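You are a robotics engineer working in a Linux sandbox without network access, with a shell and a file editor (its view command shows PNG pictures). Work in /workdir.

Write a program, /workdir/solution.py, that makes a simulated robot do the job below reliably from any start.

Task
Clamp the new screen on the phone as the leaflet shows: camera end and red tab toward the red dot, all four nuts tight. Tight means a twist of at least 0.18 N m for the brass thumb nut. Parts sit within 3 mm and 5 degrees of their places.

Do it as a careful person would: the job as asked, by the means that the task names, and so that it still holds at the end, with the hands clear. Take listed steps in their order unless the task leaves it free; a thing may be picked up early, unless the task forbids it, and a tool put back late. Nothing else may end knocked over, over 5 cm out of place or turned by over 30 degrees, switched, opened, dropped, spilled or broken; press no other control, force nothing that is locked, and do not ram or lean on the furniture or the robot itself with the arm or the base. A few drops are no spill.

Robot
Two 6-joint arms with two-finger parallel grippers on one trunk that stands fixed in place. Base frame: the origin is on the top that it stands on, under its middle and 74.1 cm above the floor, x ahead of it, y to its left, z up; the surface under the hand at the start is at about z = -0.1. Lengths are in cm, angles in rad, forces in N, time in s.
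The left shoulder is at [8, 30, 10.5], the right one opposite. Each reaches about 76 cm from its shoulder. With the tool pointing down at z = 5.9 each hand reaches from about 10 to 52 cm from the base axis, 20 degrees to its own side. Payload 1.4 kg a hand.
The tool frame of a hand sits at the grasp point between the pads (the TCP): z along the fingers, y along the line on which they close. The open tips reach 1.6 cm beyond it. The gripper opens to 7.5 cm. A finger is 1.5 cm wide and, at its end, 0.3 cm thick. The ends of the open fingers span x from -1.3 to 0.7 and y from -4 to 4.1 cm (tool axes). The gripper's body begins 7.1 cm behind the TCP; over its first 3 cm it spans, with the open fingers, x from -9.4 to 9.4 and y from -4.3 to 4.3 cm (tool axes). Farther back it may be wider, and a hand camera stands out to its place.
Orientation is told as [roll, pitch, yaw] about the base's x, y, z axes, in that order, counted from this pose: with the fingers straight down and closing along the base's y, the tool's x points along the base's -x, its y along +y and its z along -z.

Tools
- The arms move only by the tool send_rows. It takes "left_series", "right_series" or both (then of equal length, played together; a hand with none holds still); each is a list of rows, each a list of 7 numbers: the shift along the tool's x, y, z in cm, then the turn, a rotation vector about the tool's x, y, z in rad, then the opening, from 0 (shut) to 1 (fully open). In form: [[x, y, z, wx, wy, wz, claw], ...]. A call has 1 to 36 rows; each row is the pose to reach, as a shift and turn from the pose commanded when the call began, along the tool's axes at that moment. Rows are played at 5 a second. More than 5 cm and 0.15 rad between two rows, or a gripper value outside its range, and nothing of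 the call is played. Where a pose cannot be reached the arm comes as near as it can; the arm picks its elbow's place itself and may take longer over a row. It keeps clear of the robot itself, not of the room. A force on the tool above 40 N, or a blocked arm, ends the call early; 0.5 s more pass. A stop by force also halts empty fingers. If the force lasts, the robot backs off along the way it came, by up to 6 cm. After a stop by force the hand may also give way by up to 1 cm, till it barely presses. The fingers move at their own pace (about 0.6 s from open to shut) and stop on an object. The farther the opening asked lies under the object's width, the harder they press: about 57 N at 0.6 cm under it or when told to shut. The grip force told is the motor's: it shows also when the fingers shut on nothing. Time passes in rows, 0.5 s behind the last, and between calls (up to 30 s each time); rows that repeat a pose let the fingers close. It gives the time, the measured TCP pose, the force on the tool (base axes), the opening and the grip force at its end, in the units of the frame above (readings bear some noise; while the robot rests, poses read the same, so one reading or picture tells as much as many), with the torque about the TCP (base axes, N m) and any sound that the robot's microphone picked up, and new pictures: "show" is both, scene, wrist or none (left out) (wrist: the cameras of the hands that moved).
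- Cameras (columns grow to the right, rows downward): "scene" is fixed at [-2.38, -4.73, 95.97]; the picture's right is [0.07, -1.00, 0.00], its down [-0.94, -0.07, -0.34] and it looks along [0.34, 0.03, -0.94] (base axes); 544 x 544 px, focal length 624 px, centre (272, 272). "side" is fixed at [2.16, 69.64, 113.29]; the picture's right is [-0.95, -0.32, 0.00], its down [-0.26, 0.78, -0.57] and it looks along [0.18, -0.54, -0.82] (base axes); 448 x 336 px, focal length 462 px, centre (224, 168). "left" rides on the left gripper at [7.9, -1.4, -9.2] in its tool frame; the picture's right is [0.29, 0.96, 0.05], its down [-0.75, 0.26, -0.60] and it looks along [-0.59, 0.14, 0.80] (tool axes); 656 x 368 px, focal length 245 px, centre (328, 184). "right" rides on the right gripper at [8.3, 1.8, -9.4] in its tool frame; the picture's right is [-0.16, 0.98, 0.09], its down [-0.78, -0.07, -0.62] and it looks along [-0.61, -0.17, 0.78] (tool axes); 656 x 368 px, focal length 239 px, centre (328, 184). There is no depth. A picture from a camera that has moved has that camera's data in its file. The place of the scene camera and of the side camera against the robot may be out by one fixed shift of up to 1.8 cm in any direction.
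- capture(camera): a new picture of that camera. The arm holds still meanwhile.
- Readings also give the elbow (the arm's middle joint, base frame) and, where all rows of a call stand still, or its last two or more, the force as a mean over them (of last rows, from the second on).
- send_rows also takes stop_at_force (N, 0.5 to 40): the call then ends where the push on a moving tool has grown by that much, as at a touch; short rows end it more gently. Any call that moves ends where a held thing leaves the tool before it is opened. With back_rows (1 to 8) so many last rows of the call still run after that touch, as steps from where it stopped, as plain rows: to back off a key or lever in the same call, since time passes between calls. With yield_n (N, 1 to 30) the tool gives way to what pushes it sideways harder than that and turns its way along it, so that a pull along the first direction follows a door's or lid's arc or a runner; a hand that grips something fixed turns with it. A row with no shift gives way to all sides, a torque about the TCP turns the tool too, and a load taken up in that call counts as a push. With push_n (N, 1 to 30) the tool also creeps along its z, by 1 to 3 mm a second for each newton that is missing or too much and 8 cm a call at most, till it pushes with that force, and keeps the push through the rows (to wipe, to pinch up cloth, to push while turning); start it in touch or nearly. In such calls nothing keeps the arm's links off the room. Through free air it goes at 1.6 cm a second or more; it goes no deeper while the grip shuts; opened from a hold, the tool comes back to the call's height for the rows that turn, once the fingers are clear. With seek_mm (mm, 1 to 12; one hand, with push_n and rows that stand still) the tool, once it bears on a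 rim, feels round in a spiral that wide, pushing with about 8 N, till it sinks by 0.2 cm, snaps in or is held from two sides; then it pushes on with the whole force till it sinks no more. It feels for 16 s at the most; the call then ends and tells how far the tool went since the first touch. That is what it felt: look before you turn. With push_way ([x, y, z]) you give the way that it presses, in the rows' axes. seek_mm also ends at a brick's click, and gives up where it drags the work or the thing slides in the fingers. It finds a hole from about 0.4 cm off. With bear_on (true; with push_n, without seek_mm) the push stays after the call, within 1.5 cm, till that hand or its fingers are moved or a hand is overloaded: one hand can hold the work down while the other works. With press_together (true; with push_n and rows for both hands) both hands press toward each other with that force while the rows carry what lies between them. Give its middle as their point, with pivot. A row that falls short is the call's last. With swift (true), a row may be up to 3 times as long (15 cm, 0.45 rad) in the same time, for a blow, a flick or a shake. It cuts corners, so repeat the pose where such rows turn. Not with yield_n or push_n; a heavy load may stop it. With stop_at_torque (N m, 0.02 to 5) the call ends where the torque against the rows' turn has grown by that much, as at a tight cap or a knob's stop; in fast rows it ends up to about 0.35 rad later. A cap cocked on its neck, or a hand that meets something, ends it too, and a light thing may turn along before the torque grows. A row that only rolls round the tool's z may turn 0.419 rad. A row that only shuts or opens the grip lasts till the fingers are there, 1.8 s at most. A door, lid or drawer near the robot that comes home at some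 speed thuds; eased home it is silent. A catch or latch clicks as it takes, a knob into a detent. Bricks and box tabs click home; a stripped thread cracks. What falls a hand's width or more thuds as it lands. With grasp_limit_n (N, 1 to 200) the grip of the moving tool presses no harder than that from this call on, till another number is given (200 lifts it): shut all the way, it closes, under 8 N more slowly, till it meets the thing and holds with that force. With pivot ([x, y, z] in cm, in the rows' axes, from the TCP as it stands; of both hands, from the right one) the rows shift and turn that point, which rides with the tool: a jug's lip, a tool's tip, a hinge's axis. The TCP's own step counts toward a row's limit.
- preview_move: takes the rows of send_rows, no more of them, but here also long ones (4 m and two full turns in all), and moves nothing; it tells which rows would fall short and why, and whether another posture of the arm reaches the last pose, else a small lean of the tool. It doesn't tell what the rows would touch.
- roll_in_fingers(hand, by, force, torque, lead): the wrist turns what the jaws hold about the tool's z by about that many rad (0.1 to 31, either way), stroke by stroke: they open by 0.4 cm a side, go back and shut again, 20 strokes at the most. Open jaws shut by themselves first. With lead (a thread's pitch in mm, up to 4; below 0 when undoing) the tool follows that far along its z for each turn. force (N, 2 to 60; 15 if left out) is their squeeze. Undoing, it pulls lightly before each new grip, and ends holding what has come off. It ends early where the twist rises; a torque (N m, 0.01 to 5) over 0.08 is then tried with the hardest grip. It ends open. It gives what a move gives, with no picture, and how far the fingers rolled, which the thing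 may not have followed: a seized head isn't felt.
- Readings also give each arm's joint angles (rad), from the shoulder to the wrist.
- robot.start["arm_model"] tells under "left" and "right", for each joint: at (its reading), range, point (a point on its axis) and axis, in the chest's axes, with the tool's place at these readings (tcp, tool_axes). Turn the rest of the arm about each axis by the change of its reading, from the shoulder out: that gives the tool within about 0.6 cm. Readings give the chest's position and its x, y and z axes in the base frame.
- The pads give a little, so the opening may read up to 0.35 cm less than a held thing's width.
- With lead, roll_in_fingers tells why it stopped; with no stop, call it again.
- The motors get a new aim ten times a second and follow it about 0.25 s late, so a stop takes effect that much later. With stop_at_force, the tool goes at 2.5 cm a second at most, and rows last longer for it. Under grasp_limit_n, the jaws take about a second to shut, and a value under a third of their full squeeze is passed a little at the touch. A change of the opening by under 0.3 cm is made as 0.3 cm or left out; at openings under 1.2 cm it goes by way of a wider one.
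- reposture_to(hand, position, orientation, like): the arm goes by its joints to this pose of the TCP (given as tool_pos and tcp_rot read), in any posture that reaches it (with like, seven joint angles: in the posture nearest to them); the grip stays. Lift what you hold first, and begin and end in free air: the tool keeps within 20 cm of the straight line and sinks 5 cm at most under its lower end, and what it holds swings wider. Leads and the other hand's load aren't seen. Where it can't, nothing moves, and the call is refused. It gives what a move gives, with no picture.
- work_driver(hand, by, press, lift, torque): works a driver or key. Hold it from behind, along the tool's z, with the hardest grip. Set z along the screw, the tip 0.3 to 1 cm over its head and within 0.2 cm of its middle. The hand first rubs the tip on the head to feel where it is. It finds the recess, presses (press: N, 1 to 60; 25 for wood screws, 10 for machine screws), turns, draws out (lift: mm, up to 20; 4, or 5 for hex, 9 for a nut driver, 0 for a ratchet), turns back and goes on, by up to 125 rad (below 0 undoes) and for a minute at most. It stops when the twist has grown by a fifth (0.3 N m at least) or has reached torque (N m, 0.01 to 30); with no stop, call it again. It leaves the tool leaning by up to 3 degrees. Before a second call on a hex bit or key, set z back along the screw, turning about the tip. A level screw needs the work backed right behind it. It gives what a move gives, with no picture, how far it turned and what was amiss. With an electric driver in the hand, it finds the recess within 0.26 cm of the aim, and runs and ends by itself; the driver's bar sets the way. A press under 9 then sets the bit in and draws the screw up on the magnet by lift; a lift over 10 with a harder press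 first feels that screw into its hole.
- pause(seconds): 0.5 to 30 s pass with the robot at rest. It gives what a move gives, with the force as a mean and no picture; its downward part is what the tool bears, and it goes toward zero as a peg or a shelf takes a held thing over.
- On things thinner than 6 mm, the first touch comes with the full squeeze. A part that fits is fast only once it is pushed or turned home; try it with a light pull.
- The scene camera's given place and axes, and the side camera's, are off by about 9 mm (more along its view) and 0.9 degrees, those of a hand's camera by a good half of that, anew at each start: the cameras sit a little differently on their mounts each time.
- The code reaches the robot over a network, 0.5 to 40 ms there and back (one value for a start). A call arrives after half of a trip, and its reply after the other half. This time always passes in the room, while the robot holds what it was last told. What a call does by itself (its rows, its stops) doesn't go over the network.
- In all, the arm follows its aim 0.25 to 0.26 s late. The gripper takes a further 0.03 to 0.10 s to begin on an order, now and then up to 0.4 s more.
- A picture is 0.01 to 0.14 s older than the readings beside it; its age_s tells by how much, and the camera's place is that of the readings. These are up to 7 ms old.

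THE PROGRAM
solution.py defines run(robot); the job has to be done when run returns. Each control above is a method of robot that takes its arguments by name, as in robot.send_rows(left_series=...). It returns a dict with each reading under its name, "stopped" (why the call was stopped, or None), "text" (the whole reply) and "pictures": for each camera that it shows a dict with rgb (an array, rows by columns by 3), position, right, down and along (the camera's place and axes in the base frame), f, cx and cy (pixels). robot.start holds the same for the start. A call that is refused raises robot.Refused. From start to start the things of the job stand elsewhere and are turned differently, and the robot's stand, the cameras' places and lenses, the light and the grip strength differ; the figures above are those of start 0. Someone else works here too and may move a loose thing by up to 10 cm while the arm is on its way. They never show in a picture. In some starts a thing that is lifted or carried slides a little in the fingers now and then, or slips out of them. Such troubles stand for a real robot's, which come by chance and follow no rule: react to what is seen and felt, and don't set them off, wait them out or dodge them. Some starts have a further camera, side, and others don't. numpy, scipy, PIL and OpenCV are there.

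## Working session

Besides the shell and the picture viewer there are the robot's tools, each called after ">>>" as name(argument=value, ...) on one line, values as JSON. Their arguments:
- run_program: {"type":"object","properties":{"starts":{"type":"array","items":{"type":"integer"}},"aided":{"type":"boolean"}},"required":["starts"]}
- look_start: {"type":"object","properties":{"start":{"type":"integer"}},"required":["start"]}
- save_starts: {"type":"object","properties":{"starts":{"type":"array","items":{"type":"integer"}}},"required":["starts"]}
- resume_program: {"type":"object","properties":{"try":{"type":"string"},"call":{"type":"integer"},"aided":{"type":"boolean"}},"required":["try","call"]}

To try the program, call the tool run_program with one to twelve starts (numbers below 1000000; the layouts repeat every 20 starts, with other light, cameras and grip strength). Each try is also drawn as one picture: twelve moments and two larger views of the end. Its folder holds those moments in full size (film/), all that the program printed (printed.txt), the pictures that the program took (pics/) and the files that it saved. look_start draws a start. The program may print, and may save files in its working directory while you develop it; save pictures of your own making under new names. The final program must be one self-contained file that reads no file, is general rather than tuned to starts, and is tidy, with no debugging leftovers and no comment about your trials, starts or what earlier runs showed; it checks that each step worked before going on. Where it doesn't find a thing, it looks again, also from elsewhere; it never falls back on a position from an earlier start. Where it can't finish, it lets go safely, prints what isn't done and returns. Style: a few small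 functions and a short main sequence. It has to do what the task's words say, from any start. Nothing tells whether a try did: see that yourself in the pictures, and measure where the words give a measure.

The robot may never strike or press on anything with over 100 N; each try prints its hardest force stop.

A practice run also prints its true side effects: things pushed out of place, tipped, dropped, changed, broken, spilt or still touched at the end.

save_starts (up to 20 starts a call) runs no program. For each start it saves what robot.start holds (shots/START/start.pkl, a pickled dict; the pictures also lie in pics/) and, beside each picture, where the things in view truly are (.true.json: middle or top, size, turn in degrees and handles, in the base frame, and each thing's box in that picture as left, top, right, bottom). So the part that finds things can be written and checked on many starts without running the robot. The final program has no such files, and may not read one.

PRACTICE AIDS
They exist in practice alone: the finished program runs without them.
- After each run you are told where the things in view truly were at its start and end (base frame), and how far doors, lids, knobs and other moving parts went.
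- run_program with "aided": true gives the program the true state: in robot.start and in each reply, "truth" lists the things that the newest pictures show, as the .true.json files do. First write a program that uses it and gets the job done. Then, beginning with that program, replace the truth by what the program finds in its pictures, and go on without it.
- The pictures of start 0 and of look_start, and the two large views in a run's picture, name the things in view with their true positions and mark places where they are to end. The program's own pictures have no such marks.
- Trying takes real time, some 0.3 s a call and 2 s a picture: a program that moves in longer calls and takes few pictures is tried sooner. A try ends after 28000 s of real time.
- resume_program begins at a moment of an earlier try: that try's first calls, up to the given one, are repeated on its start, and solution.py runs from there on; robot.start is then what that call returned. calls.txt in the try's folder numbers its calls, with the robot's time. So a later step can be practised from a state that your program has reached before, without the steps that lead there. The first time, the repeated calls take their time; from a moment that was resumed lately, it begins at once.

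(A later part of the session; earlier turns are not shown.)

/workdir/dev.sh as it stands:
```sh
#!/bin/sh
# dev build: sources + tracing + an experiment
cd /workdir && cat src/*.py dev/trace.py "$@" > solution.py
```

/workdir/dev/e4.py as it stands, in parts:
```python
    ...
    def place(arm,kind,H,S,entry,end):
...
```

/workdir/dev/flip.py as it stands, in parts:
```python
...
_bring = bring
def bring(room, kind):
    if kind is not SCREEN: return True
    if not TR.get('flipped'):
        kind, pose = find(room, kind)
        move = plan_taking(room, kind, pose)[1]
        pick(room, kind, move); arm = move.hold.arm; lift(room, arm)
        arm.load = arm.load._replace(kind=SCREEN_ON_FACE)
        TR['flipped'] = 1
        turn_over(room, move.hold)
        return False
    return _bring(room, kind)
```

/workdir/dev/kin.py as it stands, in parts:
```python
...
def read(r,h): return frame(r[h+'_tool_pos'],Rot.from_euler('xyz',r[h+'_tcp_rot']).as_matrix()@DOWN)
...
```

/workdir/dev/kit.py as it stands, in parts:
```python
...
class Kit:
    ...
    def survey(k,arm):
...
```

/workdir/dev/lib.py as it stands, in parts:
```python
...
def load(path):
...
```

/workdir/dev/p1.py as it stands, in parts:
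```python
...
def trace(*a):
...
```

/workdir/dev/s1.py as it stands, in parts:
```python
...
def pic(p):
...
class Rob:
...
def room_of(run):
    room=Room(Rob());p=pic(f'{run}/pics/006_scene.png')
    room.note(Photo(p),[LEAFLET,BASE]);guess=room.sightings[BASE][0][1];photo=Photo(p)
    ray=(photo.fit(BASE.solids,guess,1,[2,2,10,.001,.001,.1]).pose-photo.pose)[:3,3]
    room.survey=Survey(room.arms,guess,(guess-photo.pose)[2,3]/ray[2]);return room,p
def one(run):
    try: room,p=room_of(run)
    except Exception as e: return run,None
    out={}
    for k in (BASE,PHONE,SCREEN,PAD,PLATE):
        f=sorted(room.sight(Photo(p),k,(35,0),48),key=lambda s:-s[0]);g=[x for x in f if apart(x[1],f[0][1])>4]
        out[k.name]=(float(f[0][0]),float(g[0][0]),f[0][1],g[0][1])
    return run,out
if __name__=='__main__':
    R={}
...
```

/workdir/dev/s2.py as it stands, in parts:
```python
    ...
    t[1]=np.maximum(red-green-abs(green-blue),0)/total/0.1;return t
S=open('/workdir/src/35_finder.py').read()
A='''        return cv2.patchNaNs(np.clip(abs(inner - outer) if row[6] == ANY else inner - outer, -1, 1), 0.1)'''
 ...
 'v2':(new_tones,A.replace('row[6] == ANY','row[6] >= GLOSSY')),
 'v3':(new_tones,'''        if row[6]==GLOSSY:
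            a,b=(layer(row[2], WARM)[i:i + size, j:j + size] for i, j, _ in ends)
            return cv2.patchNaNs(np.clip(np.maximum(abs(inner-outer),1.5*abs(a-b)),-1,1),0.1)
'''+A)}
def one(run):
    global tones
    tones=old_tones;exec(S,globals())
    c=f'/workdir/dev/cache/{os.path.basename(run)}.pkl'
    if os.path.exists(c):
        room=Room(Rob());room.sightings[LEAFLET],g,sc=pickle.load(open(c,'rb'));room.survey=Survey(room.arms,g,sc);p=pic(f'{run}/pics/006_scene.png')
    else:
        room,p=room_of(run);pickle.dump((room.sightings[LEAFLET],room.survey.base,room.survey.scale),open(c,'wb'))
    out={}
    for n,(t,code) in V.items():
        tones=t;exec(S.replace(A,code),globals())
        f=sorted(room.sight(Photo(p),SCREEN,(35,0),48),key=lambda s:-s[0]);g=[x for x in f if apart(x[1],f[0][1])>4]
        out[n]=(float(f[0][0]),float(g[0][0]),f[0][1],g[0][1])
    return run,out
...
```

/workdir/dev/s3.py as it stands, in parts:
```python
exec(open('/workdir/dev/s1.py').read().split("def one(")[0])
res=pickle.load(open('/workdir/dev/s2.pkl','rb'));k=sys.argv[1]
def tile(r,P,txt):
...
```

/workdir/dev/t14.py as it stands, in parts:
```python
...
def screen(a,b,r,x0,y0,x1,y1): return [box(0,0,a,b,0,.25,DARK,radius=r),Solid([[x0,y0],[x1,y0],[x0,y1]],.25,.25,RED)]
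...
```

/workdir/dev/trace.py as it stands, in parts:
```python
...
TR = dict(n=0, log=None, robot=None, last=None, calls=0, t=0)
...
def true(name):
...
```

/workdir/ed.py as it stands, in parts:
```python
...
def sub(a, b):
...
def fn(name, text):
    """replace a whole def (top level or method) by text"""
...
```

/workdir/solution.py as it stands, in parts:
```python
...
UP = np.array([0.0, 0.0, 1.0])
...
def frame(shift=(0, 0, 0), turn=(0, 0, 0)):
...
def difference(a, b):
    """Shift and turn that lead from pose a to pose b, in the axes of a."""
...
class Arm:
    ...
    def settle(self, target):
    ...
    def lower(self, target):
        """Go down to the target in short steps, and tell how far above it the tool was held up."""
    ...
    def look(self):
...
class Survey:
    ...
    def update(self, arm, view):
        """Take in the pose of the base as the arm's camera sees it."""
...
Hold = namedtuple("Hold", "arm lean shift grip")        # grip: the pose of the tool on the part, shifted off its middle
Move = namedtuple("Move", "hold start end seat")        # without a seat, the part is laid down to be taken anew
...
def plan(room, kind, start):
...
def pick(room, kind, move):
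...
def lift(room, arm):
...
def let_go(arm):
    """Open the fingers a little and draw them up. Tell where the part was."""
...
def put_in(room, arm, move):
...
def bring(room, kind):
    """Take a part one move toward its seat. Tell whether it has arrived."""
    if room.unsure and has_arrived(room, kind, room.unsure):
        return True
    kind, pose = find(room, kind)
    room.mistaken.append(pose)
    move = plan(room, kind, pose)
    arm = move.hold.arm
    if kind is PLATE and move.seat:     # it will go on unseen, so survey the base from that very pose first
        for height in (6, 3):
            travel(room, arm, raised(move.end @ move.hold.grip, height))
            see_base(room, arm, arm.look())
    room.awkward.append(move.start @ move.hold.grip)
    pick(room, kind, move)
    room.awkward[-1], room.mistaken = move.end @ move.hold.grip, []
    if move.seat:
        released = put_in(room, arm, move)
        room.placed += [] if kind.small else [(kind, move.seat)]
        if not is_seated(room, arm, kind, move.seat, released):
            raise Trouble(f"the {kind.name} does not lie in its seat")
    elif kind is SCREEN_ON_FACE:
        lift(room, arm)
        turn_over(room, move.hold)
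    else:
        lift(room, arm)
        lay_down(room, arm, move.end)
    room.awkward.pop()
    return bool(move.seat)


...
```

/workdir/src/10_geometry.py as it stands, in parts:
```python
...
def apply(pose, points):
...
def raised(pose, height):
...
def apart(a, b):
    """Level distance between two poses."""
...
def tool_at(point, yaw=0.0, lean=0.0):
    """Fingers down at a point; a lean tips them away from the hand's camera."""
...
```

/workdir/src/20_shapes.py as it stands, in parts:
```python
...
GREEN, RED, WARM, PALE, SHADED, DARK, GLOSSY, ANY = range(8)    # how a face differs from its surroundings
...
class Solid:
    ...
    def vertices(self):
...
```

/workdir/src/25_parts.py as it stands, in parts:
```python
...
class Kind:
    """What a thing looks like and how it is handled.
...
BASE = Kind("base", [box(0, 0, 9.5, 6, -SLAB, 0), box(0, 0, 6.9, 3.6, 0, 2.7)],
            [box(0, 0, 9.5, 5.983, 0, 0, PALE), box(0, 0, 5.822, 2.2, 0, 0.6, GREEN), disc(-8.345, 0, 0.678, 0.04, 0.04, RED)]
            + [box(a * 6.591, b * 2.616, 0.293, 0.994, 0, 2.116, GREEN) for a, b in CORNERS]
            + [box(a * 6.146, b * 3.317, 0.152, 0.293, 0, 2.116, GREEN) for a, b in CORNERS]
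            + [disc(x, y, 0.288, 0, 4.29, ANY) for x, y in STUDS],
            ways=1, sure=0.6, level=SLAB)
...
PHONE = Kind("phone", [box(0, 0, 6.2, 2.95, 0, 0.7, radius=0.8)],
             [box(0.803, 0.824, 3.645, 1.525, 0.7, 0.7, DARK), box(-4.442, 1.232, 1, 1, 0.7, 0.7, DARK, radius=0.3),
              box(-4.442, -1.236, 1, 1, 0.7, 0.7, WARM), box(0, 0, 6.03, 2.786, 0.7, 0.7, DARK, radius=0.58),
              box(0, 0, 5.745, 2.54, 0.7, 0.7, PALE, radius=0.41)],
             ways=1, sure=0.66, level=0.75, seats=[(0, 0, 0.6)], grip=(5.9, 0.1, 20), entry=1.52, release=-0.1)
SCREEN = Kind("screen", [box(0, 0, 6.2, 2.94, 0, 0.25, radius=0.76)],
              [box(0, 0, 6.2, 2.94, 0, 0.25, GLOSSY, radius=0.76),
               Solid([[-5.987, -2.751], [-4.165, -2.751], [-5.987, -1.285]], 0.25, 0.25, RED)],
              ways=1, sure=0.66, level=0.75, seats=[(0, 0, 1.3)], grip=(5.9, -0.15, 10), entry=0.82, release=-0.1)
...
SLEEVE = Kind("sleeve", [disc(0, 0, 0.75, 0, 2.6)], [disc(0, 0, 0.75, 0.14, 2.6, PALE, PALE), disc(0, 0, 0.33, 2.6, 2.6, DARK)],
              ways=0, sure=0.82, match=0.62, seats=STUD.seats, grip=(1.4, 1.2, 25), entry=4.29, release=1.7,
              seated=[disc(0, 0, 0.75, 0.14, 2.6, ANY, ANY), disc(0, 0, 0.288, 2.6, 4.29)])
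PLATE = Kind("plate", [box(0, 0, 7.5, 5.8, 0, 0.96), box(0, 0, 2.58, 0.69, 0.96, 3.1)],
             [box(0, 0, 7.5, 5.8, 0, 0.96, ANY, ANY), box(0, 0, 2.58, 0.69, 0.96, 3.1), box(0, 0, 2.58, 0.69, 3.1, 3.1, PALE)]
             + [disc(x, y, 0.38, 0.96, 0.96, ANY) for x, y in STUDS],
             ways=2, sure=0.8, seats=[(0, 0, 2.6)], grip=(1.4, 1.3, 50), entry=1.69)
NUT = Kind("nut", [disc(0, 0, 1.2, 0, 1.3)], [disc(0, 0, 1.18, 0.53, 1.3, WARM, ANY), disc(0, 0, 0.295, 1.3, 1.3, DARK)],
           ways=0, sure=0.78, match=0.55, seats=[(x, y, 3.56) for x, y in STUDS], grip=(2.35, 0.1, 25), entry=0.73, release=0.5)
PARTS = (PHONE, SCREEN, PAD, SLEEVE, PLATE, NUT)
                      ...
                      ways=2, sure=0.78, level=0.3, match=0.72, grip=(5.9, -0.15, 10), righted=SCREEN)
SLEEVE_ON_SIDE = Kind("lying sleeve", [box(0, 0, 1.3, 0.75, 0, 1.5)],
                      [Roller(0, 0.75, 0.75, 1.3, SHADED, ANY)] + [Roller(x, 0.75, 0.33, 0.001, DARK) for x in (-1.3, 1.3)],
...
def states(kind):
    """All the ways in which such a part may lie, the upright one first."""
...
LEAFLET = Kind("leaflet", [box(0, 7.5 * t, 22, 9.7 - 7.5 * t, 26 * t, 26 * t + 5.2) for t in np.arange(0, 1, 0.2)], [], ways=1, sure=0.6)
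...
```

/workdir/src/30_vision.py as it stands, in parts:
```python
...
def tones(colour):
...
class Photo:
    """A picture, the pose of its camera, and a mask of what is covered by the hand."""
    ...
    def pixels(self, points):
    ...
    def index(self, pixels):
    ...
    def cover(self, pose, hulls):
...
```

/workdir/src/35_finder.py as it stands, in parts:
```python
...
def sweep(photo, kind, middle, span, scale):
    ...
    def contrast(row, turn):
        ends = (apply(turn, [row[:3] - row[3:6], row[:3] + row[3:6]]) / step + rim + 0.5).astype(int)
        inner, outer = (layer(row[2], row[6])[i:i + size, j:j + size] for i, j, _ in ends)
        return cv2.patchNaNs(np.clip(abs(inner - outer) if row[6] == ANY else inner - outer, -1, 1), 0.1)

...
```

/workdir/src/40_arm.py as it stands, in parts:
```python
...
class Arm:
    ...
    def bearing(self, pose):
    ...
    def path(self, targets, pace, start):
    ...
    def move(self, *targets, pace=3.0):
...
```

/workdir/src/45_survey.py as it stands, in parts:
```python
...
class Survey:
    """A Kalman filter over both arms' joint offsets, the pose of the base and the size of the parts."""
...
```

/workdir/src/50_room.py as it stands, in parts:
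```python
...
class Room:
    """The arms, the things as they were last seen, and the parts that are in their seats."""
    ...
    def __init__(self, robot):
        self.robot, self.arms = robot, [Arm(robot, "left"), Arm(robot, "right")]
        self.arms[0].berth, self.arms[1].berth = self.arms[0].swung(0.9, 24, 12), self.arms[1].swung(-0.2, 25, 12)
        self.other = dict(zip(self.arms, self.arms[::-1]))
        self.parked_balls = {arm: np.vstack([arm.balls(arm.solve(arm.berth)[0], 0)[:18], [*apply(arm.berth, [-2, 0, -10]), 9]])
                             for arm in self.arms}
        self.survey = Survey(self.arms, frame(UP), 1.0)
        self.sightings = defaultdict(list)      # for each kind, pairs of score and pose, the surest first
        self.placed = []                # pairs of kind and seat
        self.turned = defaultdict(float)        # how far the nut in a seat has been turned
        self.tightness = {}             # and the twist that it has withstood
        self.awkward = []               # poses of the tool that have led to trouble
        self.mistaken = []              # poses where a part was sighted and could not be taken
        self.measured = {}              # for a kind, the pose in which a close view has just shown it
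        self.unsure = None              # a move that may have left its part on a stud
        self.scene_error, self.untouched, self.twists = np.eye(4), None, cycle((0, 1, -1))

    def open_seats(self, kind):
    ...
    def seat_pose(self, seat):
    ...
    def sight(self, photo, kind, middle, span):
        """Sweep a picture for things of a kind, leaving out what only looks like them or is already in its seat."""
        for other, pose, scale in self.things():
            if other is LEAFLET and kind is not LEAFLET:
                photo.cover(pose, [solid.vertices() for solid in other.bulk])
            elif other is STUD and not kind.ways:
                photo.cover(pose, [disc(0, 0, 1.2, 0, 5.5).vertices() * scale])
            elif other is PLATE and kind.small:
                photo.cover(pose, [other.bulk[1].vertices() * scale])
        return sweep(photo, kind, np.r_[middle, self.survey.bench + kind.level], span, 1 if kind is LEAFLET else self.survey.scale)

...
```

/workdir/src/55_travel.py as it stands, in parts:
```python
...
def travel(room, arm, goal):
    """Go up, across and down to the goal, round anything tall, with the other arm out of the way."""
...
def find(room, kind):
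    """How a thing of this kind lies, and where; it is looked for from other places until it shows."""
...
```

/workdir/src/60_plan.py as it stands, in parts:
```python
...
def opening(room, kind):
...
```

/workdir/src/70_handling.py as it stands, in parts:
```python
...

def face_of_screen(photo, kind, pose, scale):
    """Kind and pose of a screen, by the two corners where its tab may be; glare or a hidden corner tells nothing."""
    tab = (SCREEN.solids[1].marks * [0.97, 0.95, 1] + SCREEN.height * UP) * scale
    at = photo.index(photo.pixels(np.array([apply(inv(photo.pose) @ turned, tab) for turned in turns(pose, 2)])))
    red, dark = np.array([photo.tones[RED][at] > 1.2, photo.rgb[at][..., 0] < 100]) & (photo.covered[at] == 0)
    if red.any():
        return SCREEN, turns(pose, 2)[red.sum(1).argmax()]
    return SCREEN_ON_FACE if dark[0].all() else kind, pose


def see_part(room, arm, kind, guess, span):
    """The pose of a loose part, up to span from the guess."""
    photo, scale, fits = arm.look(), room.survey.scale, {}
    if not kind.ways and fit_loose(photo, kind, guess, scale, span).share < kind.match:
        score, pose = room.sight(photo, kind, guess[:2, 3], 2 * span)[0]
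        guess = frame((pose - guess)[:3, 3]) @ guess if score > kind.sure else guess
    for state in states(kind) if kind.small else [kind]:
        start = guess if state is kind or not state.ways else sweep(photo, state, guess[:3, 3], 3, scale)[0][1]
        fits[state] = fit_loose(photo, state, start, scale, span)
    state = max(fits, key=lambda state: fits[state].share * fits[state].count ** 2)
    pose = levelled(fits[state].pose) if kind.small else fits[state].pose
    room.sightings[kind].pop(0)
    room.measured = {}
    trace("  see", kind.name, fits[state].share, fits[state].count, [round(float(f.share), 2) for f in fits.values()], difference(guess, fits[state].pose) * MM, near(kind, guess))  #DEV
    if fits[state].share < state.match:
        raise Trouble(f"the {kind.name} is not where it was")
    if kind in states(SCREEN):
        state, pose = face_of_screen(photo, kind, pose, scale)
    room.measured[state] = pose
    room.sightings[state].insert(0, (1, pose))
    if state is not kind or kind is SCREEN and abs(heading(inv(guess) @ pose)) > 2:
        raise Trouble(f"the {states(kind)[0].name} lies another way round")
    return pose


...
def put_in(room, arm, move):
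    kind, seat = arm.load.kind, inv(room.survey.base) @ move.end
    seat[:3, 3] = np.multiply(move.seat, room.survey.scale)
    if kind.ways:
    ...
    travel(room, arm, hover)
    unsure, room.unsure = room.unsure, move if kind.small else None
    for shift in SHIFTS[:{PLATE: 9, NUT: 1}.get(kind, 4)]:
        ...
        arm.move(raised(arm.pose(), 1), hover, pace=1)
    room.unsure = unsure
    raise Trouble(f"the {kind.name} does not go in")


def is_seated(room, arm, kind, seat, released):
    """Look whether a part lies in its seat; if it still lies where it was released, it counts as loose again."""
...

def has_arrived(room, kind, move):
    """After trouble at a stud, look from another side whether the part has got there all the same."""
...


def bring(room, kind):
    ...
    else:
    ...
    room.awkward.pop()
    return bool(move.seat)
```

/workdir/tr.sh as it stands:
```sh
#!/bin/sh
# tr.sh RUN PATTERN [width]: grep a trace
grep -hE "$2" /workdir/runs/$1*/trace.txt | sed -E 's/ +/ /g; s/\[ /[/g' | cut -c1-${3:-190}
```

```bash
cd /workdir && PYTHONPATH=. python3 - <<'E'
from ed import *
sub("""            elif other is PLATE and kind.small:
""","""            elif other is BASE and kind is SCREEN:
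                photo.cover(pose, [other.solids[2].vertices() * scale])
            elif other is PLATE and kind.small:
""")
E
cat > dev/s6.py <<'E'
exec(open('/workdir/dev/s1.py').read().split("def one(")[0])
S=open('/workdir/src/35_finder.py').read()
A='''        return cv2.patchNaNs(np.clip(abs(inner - outer) if row[6] == ANY else inner - outer, -1, 1), 0.1)'''
def W(w): return f'''        if row[6]==GLOSSY:
            c=np.clip(inner-outer,-1,1)
            return cv2.patchNaNs(np.maximum(c,-{w}*c),0.1)
'''+A
V={'w0':W(0),'w6':W(0.6),'w10':W(1)}
def one(run):
    c=f'/workdir/dev/cache/{os.path.basename(run)}.pkl'
    room=Room(Rob());room.sightings[LEAFLET],g,sc=pickle.load(open(c,'rb'));room.survey=Survey(room.arms,g,sc);room.sightings[BASE]=[(1,g)]
    scenes=sorted(f for f in glob.glob(f'{run}/pics/0[4-9]?_scene.png'))[:1]
    out=[]
    for f_ in [f'{run}/pics/006_scene.png']+scenes:
      o={};p=pic(f_)
      for n,code in V.items():
        exec(S.replace(A,code),globals())
        f=sorted(room.sight(Photo(p),SCREEN,(35,0),48),key=lambda s:-s[0])
        if not out: T=REF[run]['v3'][2]
        t=[x for x in f if apart(x[1],T)<4] or [(0,T)];g=[x for x in f if apart(x[1],T)>9]
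        o[n]=(float(t[0][0]),float(g[0][0]),t[0][1],g[0][1])
      out.append((f_,o))
    return out
REF=pickle.load(open('/workdir/dev/s2.pkl','rb'))
if __name__=='__main__':
    cv2.setNumThreads(1)
    with Pool(2) as P: res=dict(sum(P.map(one,list(REF),1),[]))
    pickle.dump(res,open('/workdir/dev/s6.pkl','wb'))
    for k in V:
        L=[(round(o[k][0],2),round(o[k][1],2),r.split('start')[1].replace('/pics/',':')[:-10]) for r,o in res.items() if o]
        print(k,'low',sorted(l for l in L if l[2].endswith('006'))[:10],'\n   false',sorted(L,key=lambda x:-x[1])[:14])
E
time python3 dev/s6.py
```

```text
w0 low [(0.45, 0.41, '86:006'), (0.48, 0.49, '125:006'), (0.6, 0.39, '67:006'), (0.65, 0.38, '63:006'), (0.67, 0.28, '107:006'), (0.67, 0.33, '66:006'), (0.69, 0.34, '96:006'), (0.71, 0.43, '97:006'), (0.73, 0.38, '85:006'), (0.74, 0.31, '82:006')] 
   false [(0.58, 0.56, '9:051'), (0.65, 0.55, '64:057'), (0.83, 0.54, '69:006'), (0.9, 0.52, '45:006'), (0.57, 0.51, '49:052'), (0.0, 0.5, '65:063'), (0.83, 0.49, '56:006'), (0.92, 0.49, '71:056'), (0.98, 0.49, '80:006'), (0.48, 0.49, '125:006'), (0.91, 0.48, '9:006'), (0.9, 0.48, '45:054'), (0.54, 0.48, '72:052'), (0.0, 0.47, '75:058')]
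w6 low [(0.65, 0.4, '67:006'), (0.65, 0.47, '125:006'), (0.67, 0.43, '86:006'), (0.7, 0.4, '63:006'), (0.76, 0.38, '107:006'), (0.77, 0.37, '114:006'), (0.78, 0.46, '66:006'), (0.79, 0.39, '82:006'), (0.79, 0.44, '97:006'), (0.79, 0.47, '49:006')] 
   false [(0.66, 0.59, '64:057'), (0.9, 0.59, '129:055'), (0.65, 0.58, '9:051'), (0.9, 0.57, '129:006'), (0.89, 0.56, '131:006'), (0.63, 0.55, '49:052'), (0.85, 0.54, '56:006'), (0.0, 0.54, '75:058'), (0.89, 0.53, '13:006'), (0.9, 0.53, '45:006'), (0.93, 0.53, '78:051'), (0.86, 0.52, '58:050'), (0.88, 0.51, '50:053'), (0.92, 0.51, '61:049')]
w10 low [(0.72, 0.52, '125:006'), (0.77, 0.47, '67:006'), (0.79, 0.52, '86:006'), (0.8, 0.43, '114:006'), (0.8, 0.45, '63:006'), (0.8, 0.55, '49:006'), (0.81, 0.52, '66:006'), (0.82, 0.49, '44:006'), (0.82, 0.51, '124:006'), (0.83, 0.49, '108:006')] 
   false [(0.9, 0.68, '13:006'), (0.89, 0.67, '3:006'), (0.83, 0.63, '79:006'), (0.87, 0.63, '79:054'), (0.92, 0.63, '129:055'), (0.68, 0.62, '64:057'), (0.89, 0.62, '131:006'), (0.92, 0.61, '129:006'), (0.95, 0.6, '126:006'), (0.64, 0.59, '9:051'), (0.83, 0.59, '51:006'), (0.95, 0.59, '98:006'), (0.71, 0.59, '100:061'), (0.84, 0.59, '127:006')]
real	2m5.097s
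user	4m0.869s
sys	0m6.103s
```

```bash
cd /workdir && PYTHONPATH=. python3 - <<'E'
from ed import *
sub("""        return cv2.patchNaNs(np.clip(abs(inner - outer) if row[6] == ANY else inner - outer, -1, 1), 0.1)""",
"""        excess = np.clip(inner - outer, -1, 1)
        return cv2.patchNaNs(np.maximum(excess, {ANY: -1, GLOSSY: -0.8}.get(row[6], 1) * excess), 0.1)""")
sub("""SLEEVE_ON_SIDE = Kind(""","""SCREEN_ON_FACE.signs[0][:, 6] = DARK    # with no tab to go by, it is sighted only where it looks dark
SLEEVE_ON_SIDE = Kind(""")
sub("""def face_of_screen(""",'''def looks_like_screen(photo, pose, scale):
    """Pad and phone have the screen's outline, but the one is orange and the other patterned."""
    face = np.dstack([*np.mgrid[-20:21, -9:10] / 4, np.full((41, 19), SCREEN.height)]) * scale
    at = photo.index(photo.pixels(apply(inv(photo.pose) @ pose, face)))
    warm, dark = (np.where(photo.covered[at], np.nan, photo.tones[tone][at]) for tone in (WARM, DARK))
    return (warm > 1.5).mean() < 0.4 and (abs(np.diff(dark)) > 1.5).mean() < 0.045


def face_of_screen(''')
sub("""    if fits[state].share < state.match:
""","""    if fits[state].share < state.match or kind in states(SCREEN) and not looks_like_screen(photo, pose, scale):
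""")
fn("has_arrived",'''
def has_arrived(room, arm, kind, seat):
    """After trouble at a seat, look from another side whether the part is in it all the same."""
    place, arm.claw = room.seat_pose(seat), opening(room, NUT if kind.small else kind) / 7.5
    travel(room, arm, tool_at([*place[:2, 3], room.survey.base[2, 3] + 9], arm.bearing(place) + next(room.twists)))
    return is_seated(room, arm, kind, seat, raised(place, (2.7 if kind is SLEEVE else kind.release) * room.survey.scale))


def next_part(room):
    """How the first missing part lies, and where. That is the phone again if it has left its seat and bars the screen."""
    kind, pose = find(room, next(kind for kind in PARTS if room.open_seats(kind)))
    if kind is SCREEN and room.barred and apart(pose, room.survey.base) > 9:
        arm, room.barred = room.barred, None
        if not has_arrived(room, arm, PHONE, PHONE.seats[0]):
            return find(room, PHONE)
    return kind, pose
''')
sub("""def bring(room, kind):
    \"\"\"Take a part one move toward its seat. Tell whether it has arrived.\"\"\"
    if room.unsure and has_arrived(room, kind, room.unsure):
        return True
    kind, pose = find(room, kind)
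""","""def bring(room, wanted):
    \"\"\"Take the next part one move toward its seat. Tell whether the wanted one has arrived.\"\"\"
    if room.unsure and has_arrived(room, *room.unsure):
        return True
    kind, pose = next_part(room)
""")
sub("""    return bool(move.seat)
""","""    return bool(move.seat) and kind is wanted
""")
sub("room.unsure, move if kind.small else None","room.unsure, (arm, kind, move.seat) if kind.small else None")
sub("""    room.unsure = unsure
""","""    room.unsure, room.barred = unsure, arm if kind is SCREEN else None
""")
sub("""        self.unsure = None              # a move that may have left its part on a stud
""","""        self.unsure = None              # arm, kind and seat of a move that may have left its part on a stud
        self.barred = None              # the arm that has just failed to put the screen in
""")
E
grep -n "unsure\|has_arrived" src/*.py dev/drops*.py dev/flip.py dev/big.py; cat dev/flip.py dev/big.py; cat src/80_nuts.py
```

```text
src/50_room.py:24:        self.unsure = None              # arm, kind and seat of a move that may have left its part on a stud
src/70_handling.py:253:    unsure, room.unsure = room.unsure, (arm, kind, move.seat) if kind.small else None
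src/70_handling.py:263:    room.unsure, room.barred = unsure, arm if kind is SCREEN else None
src/70_handling.py:280:    room.unsure = None if shows and fits else room.unsure
src/70_handling.py:284:def has_arrived(room, arm, kind, seat):
src/70_handling.py:296:        if not has_arrived(room, arm, PHONE, PHONE.seats[0]):
src/70_handling.py:303:    if room.unsure and has_arrived(room, *room.unsure):
src/80_nuts.py:46:        room.unsure = Move(Hold(arm, 0, 0, None), None, None, seat)
TR.update(skip=True, cap=800)
_bring = bring
def bring(room, kind):
    if kind is not SCREEN: return True
    if not TR.get('flipped'):
        kind, pose = find(room, kind)
        move = plan_taking(room, kind, pose)[1]
        pick(room, kind, move); arm = move.hold.arm; lift(room, arm)
        arm.load = arm.load._replace(kind=SCREEN_ON_FACE)
        TR['flipped'] = 1
        turn_over(room, move.hold)
        return False
    return _bring(room, kind)
TR.update(skip=True, cap=900)
_bring = bring
def bring(room, kind):
    return True if kind in (SLEEVE, PLATE, NUT) else _bring(room, kind)
# ---------------------------------------------------------------- the nuts

LEAD = 0.1 / (2 * np.pi)        # cm that a nut sinks for each rad
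THREAD = 37                     # rad through which it turns freely, at the least
TIGHT = 0.3                     # N m by which the twist has to rise above that of free turning


def start_thread(room, arm, seat):
    """Turn the nut while pressing it on its stud. Tell whether it then withstands a light pull."""
    yaws, nut = stroke(room, arm, seat)[2:], arm.pose() @ arm.load.pose
    middle = np.r_[nut[:2, 3], arm.pose()[2, 3] - 0.35]
    arm.move(*(tool_at(middle, yaw) for yaw in yaws))
    height, room.turned[seat] = arm.pose()[2, 3], np.ptp(yaws)
    for pull in (0.3, 0.6, 0.6):
        arm.creep(tool_at([*middle[:2], height + pull], yaws[-1]))
    trace("  THREAD", (height - middle[2] - 0.35) * 10, (arm.pose()[2, 3] - height) * 10, arm.width)  #DEV
    return arm.pose()[2, 3] < height + 0.15


def turn_tight(arm, middle, yaws):
    """Turn in short steps, the first with open fingers to learn the friction. Tell the twist, if the nut got tight."""
    twists = []
    for yaw in yaws[1:]:
        arm.move(tool_at(middle, yaw))
        twists.append(arm.reply[arm.side + "_torque"][2])
        twist = twists[-1] - max(np.median(twists[:1] + twists[:-4]), 0.08)
        if twist > TIGHT:
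            trace("  TWISTS", len(twists), twists[-7:], arm.width)  #DEV
            return twist
        if arm.claw:
            arm.grip(0, 45, 5)
    trace("  twists", min(twists), np.median(twists), max(twists), arm.width)  #DEV
    return None


def screw_down(room, seat):
    """Turn a nut down, stroke by stroke: briskly while it must be loose, and then by feel until it is tight."""
    if seat in room.open_seats(NUT):
        bring(room, NUT)
        return False
    place, width = room.seat_pose(seat), opening(room, NUT)
    arm = max(room.arms, key=lambda arm: len(stroke(room, arm, seat)[:28]) - 0.1 * abs(arm.reach(place) - 28))
    yaws, arm.claw = stroke(room, arm, seat), width / 7.5
    travel(room, arm, tool_at(place[:3, 3] + 5.5 * UP, yaws[0]))
    if not is_seated(room, arm, NUT, seat, raised(place, NUT.release)):
        room.unsure = Move(Hold(arm, 0, 0, None), None, None, seat)
        return False
    arm.settle(tool_at(room.seat_pose(seat)[:3, 3] + 4.2 * UP, yaws[0]))
    while room.turned[seat] < THREAD + 35:
        to_go = THREAD - room.turned[seat]
        place = see_base(room, arm, arm.look()) @ frame(np.multiply(seat, room.survey.scale))
        middle = place[:3, 3] + (1.6 + max(0.5, to_go * LEAD + 0.15)) * UP
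        trace("  NUT", to_go, difference(arm.pose(), place)[:3] * 10, near(NUT, place))  #DEV
        arm.settle(tool_at(middle, yaws[0]))
        trace("  centred", difference(arm.pose(), place)[:3] * 10)  #DEV
        room.turned[seat] += np.ptp(yaws)
        if to_go > np.ptp(yaws) + 3:
            arm.grip(0, 18, 5)
            arm.move(*(tool_at(middle, yaw) for yaw in yaws[1:]))
        elif twist := turn_tight(arm, middle, yaws):
            room.tightness[seat] = twist
            arm.grip(width, rows=3)
            arm.move(raised(arm.pose(), 4), pace=1)
            return True
        trace("  turned", difference(arm.pose(), place)[:3] * 10, arm.width, arm.reply[arm.side + "_torque"][2])  #DEV
        arm.grip(width, rows=3)
        arm.move(*(tool_at(middle + 0.3 * UP, yaw) for yaw in yaws[::-1]))
    raise Trouble("a nut does not get tight")
```

```bash
cd /workdir && PYTHONPATH=. python3 - <<'E'
from ed import *
sub("room.unsure = Move(Hold(arm, 0, 0, None), None, None, seat)","room.unsure = arm, NUT, seat")
sub("    room.unsure = None if shows and fits else room.unsure\n","    room.unsure = None if shows and fits or not kind.small else room.unsure\n")
sub("""    if room.unsure and has_arrived(room, *room.unsure):
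        return True
""","""    if room.unsure and has_arrived(room, *room.unsure):
        return room.placed[-1][0] is wanted
""")
sub("""        released = put_in(room, arm, move)
""","""        released, room.unsure = put_in(room, arm, move), (arm, kind, move.seat)
""")
sub("arm, kind and seat of a move that may have left its part on a stud","arm, kind and seat of a move that may have left its part there")
E
cat > dev/misplace.py <<'E'
TR.update(skip=True, cap=900)
_bring = bring
def bring(room, kind):
    if kind in (SLEEVE, PLATE, NUT): return True
    done = _bring(room, kind)
    if done and kind is PHONE:
        rng = np.random.default_rng(int(TR['t'] * 10))
        room.placed.pop(); pose = room.seat_pose(PHONE.seats[0]); room.sightings[PHONE] = [(1, pose)]
        move = plan(room, PHONE, pose); arm = move.hold.arm
        pick(room, PHONE, move); lift(room, arm)
        off = [frame([2, 0, 0], .05 * UP), frame([-1.2, 0, 0]), frame([0.6, 0, 0]), frame([0, 0.6, 0]), frame([0, 0, 0], .12 * UP), frame([-0.6, 0.4, 0])][rng.integers(6)]
        tool = raised(pose @ off, 1.55) @ inv(arm.load.pose)
        arm.settle(raised(tool, 1)); arm.lower(raised(tool, -0.3)); let_go(arm); arm.look()
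        trace('MISPLACED', difference(np.eye(4), off), true('phone'), true('base'))
        room.placed.append((PHONE, PHONE.seats[0]))
    return done
E
./dev.sh dev/big.py && python3 -c "import ast;ast.parse(open('solution.py').read())"
```

```text
(no output)
```

>>> run_program(starts=[125,86,67,63], aided=true)

```text
start 125: the program ran to its end; ended at 191 s after 142 calls; force stops 0; side effects: none; picture: runs/047_start125/film.png
truly, at the start (base frame, cm): press base middle [24.9, 3.8, 2.2], turned 16.0 degrees; screenless phone middle [24.4, 22.9, 1.2], turned -178.0 degrees; red-tabbed screen middle [20.0, 30.7, 1.0], turned -163.0 degrees; orange press pad middle [35.2, 30.2, -0.1], turned -67.0 degrees; press plate middle [42.8, 6.2, 1.0], turned -78.0 degrees; white stop sleeve middle [25.7, -28.3, 0.7], turned -138.0 degrees; white stop sleeve middle [40.4, 17.7, 0.7], turned -92.0 degrees; white stop sleeve middle [39.6, -15.4, 0.7], turned -94.0 degrees; white stop sleeve middle [48.3, -18.2, 0.7], turned 38.0 degrees; brass thumb nut middle [40.5, -22.7, 0.0], turned -53.0 degrees; brass thumb nut middle [19.7, -11.9, 0.0], turned 107.0 degrees; brass thumb nut middle [12.2, -4.1, 0.0], turned 113.0 degrees; brass thumb nut middle [31.0, -4.6, 0.0], turned -174.0 degrees; screen press leaflet middle [59.0, 12.8, 11.7], turned -79.0 degrees; charge gauge middle [20.2, 46.8, 0.7], turned -78.0 degrees; torch block middle [26.2, 52.2, 0.2], turned 161.0 degrees
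truly, at the end (base frame, cm): press base middle [24.9, 3.8, 2.2], turned 16.0 degrees; screenless phone middle [24.9, 3.8, 1.7], turned 16.0 degrees; red-tabbed screen middle [24.9, 3.7, 2.2], turned 16.0 degrees; orange press pad middle [24.8, 3.9, 2.8], turned 16.0 degrees; press plate middle [42.8, 6.2, 1.0], turned -78.0 degrees; white stop sleeve middle [25.7, -28.3, 0.7], turned -138.0 degrees; white stop sleeve middle [40.4, 17.7, 0.7], turned -92.0 degrees; white stop sleeve middle [39.6, -15.4, 0.7], turned -94.0 degrees; white stop sleeve middle [48.3, -18.2, 0.7], turned 38.0 degrees; brass thumb nut middle [40.5, -22.7, 0.0], turned -53.0 degrees; brass thumb nut middle [19.7, -11.9, 0.0], turned 107.0 degrees; brass thumb nut middle [12.2, -4.1, 0.0], turned 113.0 degrees; brass thumb nut middle [31.0, -4.6, 0.0], turned -174.0 degrees; charge gauge middle [20.2, 46.8, 0.7], turned -78.0 degrees; corner guard middle [14.1, 50.2, 0.4], turned -56.0 degrees; green button middle [25.3, 48.0, -0.2], turned -60.0 degrees
The screen is clamped; the nuts are tight at N m.

start 86: the program ran to its end; ended at 170 s after 113 calls; force stops 0; side effects: none; picture: runs/047_start86/film.png
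truly, at the start (base frame, cm): press base middle [28.2, 2.4, 2.4], turned -107.0 degrees; screenless phone middle [51.3, 25.6, -0.3], turned -101.0 degrees; red-tabbed screen middle [33.4, 30.3, 1.0], turned 171.0 degrees; orange press pad middle [32.2, 21.3, 1.4], turned 179.0 degrees; press plate middle [44.2, 2.1, 1.1], turned -103.0 degrees; white stop sleeve middle [10.3, -13.0, 0.7], turned 29.0 degrees; white stop sleeve middle [55.3, -25.1, 0.7], turned -69.0 degrees; white stop sleeve middle [23.9, -18.7, 0.7], turned -136.0 degrees; white stop sleeve middle [26.0, -11.7, 0.7], turned -13.0 degrees; brass thumb nut middle [21.1, -16.1, 0.1], turned 178.0 degrees; brass thumb nut middle [11.9, 8.1, 0.1], turned 130.0 degrees; brass thumb nut middle [15.2, -0.6, 0.1], turned 72.0 degrees; brass thumb nut middle [27.5, -23.1, 0.1], turned -47.0 degrees; green button middle [47.2, 39.6, -0.2], turned -80.0 degrees; charge gauge middle [39.3, 44.7, 0.7], turned -103.0 degrees; corner guard middle [29.1, 40.0, 0.4], turned -108.0 degrees
truly, at the end (base frame, cm): press base middle [28.2, 2.4, 2.4], turned -107.0 degrees; screenless phone middle [28.2, 2.5, 1.9], turned -107.0 degrees; red-tabbed screen middle [28.2, 2.5, 2.4], turned -107.0 degrees; orange press pad middle [28.3, 2.4, 3.0], turned 73.0 degrees; press plate middle [44.2, 2.1, 1.1], turned -103.0 degrees; white stop sleeve middle [10.3, -13.0, 0.7], turned 29.0 degrees; white stop sleeve middle [55.3, -25.1, 0.7], turned -69.0 degrees; white stop sleeve middle [23.9, -18.7, 0.7], turned -136.0 degrees; white stop sleeve middle [26.0, -11.7, 0.7], turned -13.0 degrees; brass thumb nut middle [21.1, -16.1, 0.1], turned 178.0 degrees; brass thumb nut middle [11.9, 8.1, 0.1], turned 130.0 degrees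; brass thumb nut middle [15.2, -0.6, 0.1], turned 72.0 degrees; brass thumb nut middle [27.5, -23.1, 0.1], turned -47.0 degrees; corner guard middle [28.2, 54.5, 0.4], turned -108.0 degrees; corner guard middle [29.1, 40.0, 0.4], turned -108.0 degrees; charge gauge middle [39.3, 44.7, 0.7], turned -103.0 degrees
The screen is clamped; the nuts are tight at N m.

start 67: the program ran to its end; ended at 399 s after 369 calls; force stops 0; side effects: none; picture: runs/047_start67/film.png
truly, at the start (base frame, cm): press base middle [29.5, -9.8, 2.4], turned 162.0 degrees; screenless phone middle [35.2, 19.0, 1.3], turned 157.0 degrees; red-tabbed screen middle [32.3, 30.0, 1.1], turned 179.0 degrees; orange press pad middle [48.2, 26.5, -0.1], turned -101.0 degrees; press plate middle [45.9, 2.5, 1.1], turned -100.0 degrees; white stop sleeve middle [23.8, -23.1, 0.8], turned -166.0 degrees; white stop sleeve middle [30.8, 3.5, 0.8], turned 14.0 degrees; white stop sleeve middle [21.6, 14.8, 0.8], turned -146.0 degrees; white stop sleeve middle [52.3, 13.6, 0.8], turned 144.0 degrees; brass thumb nut middle [41.9, -16.6, 0.1], turned 92.0 degrees; brass thumb nut middle [18.9, -25.8, 0.1], turned -142.0 degrees; brass thumb nut middle [37.8, -28.6, 0.1], turned 179.0 degrees; brass thumb nut middle [39.3, -21.6, 0.1], turned -39.0 degrees; charge gauge middle [36.9, 46.0, 0.8], turned -95.0 degrees; corner guard middle [32.5, 44.9, 0.5], turned -120.0 degrees; green button middle [49.6, 44.1, -0.1], turned -100.0 degrees
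truly, at the end (base frame, cm): press base middle [29.5, -9.8, 2.4], turned 162.0 degrees; screenless phone middle [29.5, -9.7, 1.8], turned 162.0 degrees; red-tabbed screen middle [29.5, -9.8, 2.3], turned 162.0 degrees; orange press pad middle [29.4, -9.9, 3.0], turned 161.0 degrees; press plate middle [45.9, 2.5, 1.1], turned -100.0 degrees; white stop sleeve middle [23.8, -23.1, 0.8], turned -166.0 degrees; white stop sleeve middle [30.8, 3.5, 0.8], turned 14.0 degrees; white stop sleeve middle [21.6, 14.8, 0.8], turned -146.0 degrees; white stop sleeve middle [52.3, 13.6, 0.8], turned 144.0 degrees; brass thumb nut middle [41.9, -16.6, 0.1], turned 92.0 degrees; brass thumb nut middle [18.9, -25.8, 0.1], turned -142.0 degrees; brass thumb nut middle [37.8, -28.6, 0.1], turned 179.0 degrees; brass thumb nut middle [39.3, -21.6, 0.1], turned -39.0 degrees; corner guard middle [23.4, 54.8, 0.5], turned -89.0 degrees; corner guard middle [32.5, 44.9, 0.5], turned -120.0 degrees; corner guard middle [32.2, 53.1, 0.5], turned -110.0 degrees
Trying again, as the left arm was stopped (stopped in row 5 (left hand): the held thing left the tool; the commanded pose is now the measured one).
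Trying again, as the pad does not lie in its seat.
Trying again, as the pad does not go in.
Trying again, as the pad does not lie in its seat.
The screen is clamped; the nuts are tight at N m.

start 63: the program ran to its end; ended at 215 s after 220 calls; force stops 0; side effects: none; picture: runs/047_start63/film.png
truly, at the start (base frame, cm): press base middle [26.0, 5.3, 2.8], turned 3.0 degrees; screenless phone middle [31.1, 18.4, 1.6], turned 167.0 degrees; red-tabbed screen middle [31.8, 27.7, 1.4], turned 178.0 degrees; orange press pad middle [41.6, 29.5, 0.3], turned -89.0 degrees; press plate middle [44.8, 3.3, 1.4], turned -88.0 degrees; white stop sleeve middle [44.4, -7.7, 1.1], turned 171.0 degrees; white stop sleeve middle [42.9, 14.9, 1.1], turned 130.0 degrees; white stop sleeve middle [25.5, -16.9, 1.1], turned -153.0 degrees; white stop sleeve middle [39.0, -23.2, 1.1], turned -105.0 degrees; brass thumb nut middle [12.0, -17.7, 0.4], turned 29.0 degrees; brass thumb nut middle [20.2, 16.1, 0.4], turned 121.0 degrees; brass thumb nut middle [32.7, -7.5, 0.4], turned 79.0 degrees; brass thumb nut middle [26.5, -6.4, 0.4], turned -107.0 degrees; green button middle [37.0, 45.4, 0.2], turned -40.0 degrees; torch block middle [44.3, 45.2, 0.5], turned 149.0 degrees; charge gauge middle [32.1, 45.9, 1.1], turned -91.0 degrees
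truly, at the end (base frame, cm): press base middle [26.0, 5.3, 2.8], turned 3.0 degrees; screenless phone middle [26.0, 5.2, 2.3], turned 3.0 degrees; red-tabbed screen middle [26.0, 5.2, 2.8], turned 3.0 degrees; orange press pad middle [26.0, 5.4, 3.4], turned -177.0 degrees; press plate middle [44.8, 3.3, 1.4], turned -88.0 degrees; white stop sleeve middle [44.4, -7.7, 1.1], turned 171.0 degrees; white stop sleeve middle [42.9, 14.9, 1.1], turned 130.0 degrees; white stop sleeve middle [25.5, -16.9, 1.1], turned -153.0 degrees; white stop sleeve middle [39.0, -23.2, 1.1], turned -105.0 degrees; brass thumb nut middle [12.0, -17.7, 0.4], turned 29.0 degrees; brass thumb nut middle [20.2, 16.1, 0.4], turned 121.0 degrees; brass thumb nut middle [32.7, -7.5, 0.4], turned 79.0 degrees; brass thumb nut middle [26.5, -6.4, 0.4], turned -107.0 degrees; corner guard middle [26.7, 49.2, 0.7], turned -60.0 degrees; corner guard middle [21.4, 56.2, 0.7], turned -77.0 degrees; corner guard middle [27.4, 43.6, 0.7], turned -47.0 degrees
The screen is clamped; the nuts are tight at N m.
```

```bash
cd /workdir && ./tr.sh 047_start67 'TROUBLE|PLAN|see |SEATED|sink|DIP|held|=====' 200 | tail -50; ./dev.sh dev/misplace.py
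```

```text
[264 262s] see pad 0.858 130 [0.86] [0.61 -0.49 0.26 5.76 2.68 0.27] [([29.6, -10.0, 3.0], 162.0, 0)]
[268 268s] held 0.782 100 [0.1 0.03 9.51 -10.18 84.38 0.15] 5.319 [([29.3, -10.2, 6.5], 162.0, 5)]
[270 270s] held 0.782 98 [-0.03 -0.02 -0.04 1.46 0.39 -0.09] 5.319 [([29.1, -10.0, 4.7], 161.0, 2)]
[272 271s] held 0.792 103 [-0.13 0.05 0.15 1.88 0.88 1.25] 5.321 [([29.6, -9.5, 3.7], 162.0, 1)]
[281 280s] DIP [-1.94 -3.25 4.29 -18.81 15.19 2.16]
[283 282s] sink 0.736 0.331
[285 283s] held 0.792 97 [0.1 -0.05 -0.09 0.92 -0.49 -1.17] 5.32 [([29.4, -9.9, 4.4], 161.0, 1)]
[287 284s] held 0.788 102 [-0.02 -0.01 0. -2.6 -0.1 -0.64] 5.32 [([29.4, -9.8, 3.8], 161.0, 1)]
[291 289s] DIP [-0.3 -1.4 4.33 -22.32 16.57 2.31]
[293 291s] sink 0.759 0.331
[295 292s] held 0.792 102 [0.02 0. 0. 0.92 0.09 0.27] 5.32 [([29.3, -10.0, 4.3], 161.0, 1)]
[297 293s] held 0.787 100 [0. 0.05 -0.02 -0.46 -0.14 0.56] 5.32 [([29.4, -9.7, 3.8], 161.0, 1)]
[306 302s] DIP [-0.15 -1.73 3.72 -12.1 2.73 4.21]
[308 304s] sink 0.719 0.331
[310 306s] held 0.791 97 [-0.04 -0.01 0.02 0.31 0.12 0.3 ] 5.32 [([29.3, -9.8, 4.2], 161.0, 1)]
[312 307s] held 0.782 102 [0.02 -0.02 -0. -1.72 -0.08 -0.51] 5.32 [([29.4, -9.7, 3.8], 161.0, 0)]
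[315 310s] DIP [-1. -1.14 4.13 -0.66 15.36 4.5 ]
[317 312s] sink 0.732 0.331
[318 313s] TROUBLE the pad does not go in 
[327 340s] ===== bring pad
[328 340s] PLAN pad 7.898 right 0 ([22.5, 5.1], 39, 1.7) ([29.2, -9.3], 31, 2.1) (0, 0, 1.55)
[330 347s] see pad 0.967 145 [0.97] [8.09 -1.41 0.53 -7.55 3.47 53.93] [([22.4, 5.0, -0.1], 162.0, 0)]
[332 350s] see pad 0.982 137 [0.98] [-1. 0.22 -0.25 2.48 -0.32 -3.03] [([22.4, 5.0, -0.1], 162.0, 0)]
[336 355s] held 0.779 101 [-0.16 0.16 7.97 -4.57 7.82 2.9 ] 5.399 [([22.3, 4.7, 3.0], 162.0, 1)]
[338 359s] held 0.777 99 [-0.24 -0.05 -0.72 -1.26 8.24 -0.99] 5.418 [([29.2, -9.9, 4.8], 161.0, 1)]
[340 360s] held 0.839 106 [-0.18 0.18 0.45 -1.78 5.67 -1.41] 5.418 [([29.7, -9.5, 4.0], 162.0, 1)]
[342 363s] DIP [1.34 1.66 1.44 -1.89 2.7 5.37]
[344 365s] sink 0.462 0.331
[347 368s] SEATED pad 0.912 127 [1.35 2.9 2.71] 0.016 [([29.2, -10.0, 3.0], 161.0, 0)]
[347 368s] TROUBLE the pad does not lie in its seat 
[348 374s] ===== bring pad
[349 374s] PLAN pad 12.667 right -0.2 ([29.2, -9.9], 31, -1.1) ([29.2, -9.3], 31, -1.0) (0, 0, 1.55)
[351 378s] see pad 0.849 98 [0.85] [-6.52 2.27 5.18 -3.73 8.22 45.08] [([29.2, -10.0, 3.0], 161.0, 0)]
[353 380s] see pad 0.887 108 [0.89] [0.91 -0.1 -0.02 -0.02 5.66 -2.92] [([29.2, -10.0, 3.0], 161.0, 0)]
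[357 385s] held 0.965 96 [-0.42 0.07 1.91 -1.9 -2.57 -4.47] 5.773 [([29.5, -10.0, 5.5], 161.0, 1)]
[359 387s] held 0.948 96 [0.09 -0.04 0.05 -0.95 1.25 -0.51] 5.773 [([29.7, -9.8, 5.1], 161.0, 0)]
[362 390s] held 0.932 94 [0.05 -0.03 -0.23 -3.14 -1.68 -0.01] 5.761 [([29.7, -9.7, 4.1], 161.0, 2)]
[365 393s] DIP [-0.92 -1.01 -2.49 -6.06 1.06 -3.86]
[365 393s] sink 0.083 0.332
[368 396s] SEATED pad 0.904 120 [1.47 0.99 1.62] 0.016 [([29.4, -9.9, 3.0], 161.0, 0)]
[368 396s] ===== bring sleeve
[368 396s] ===== bring sleeve
[368 396s] ===== bring sleeve
[368 396s] ===== bring sleeve
[368 396s] ===== bring plate
[368 396s] ===== bring nut
[368 396s] ===== bring nut
[368 396s] ===== bring nut
[368 396s] ===== bring nut
[368 396s] ===== clear_hands
```

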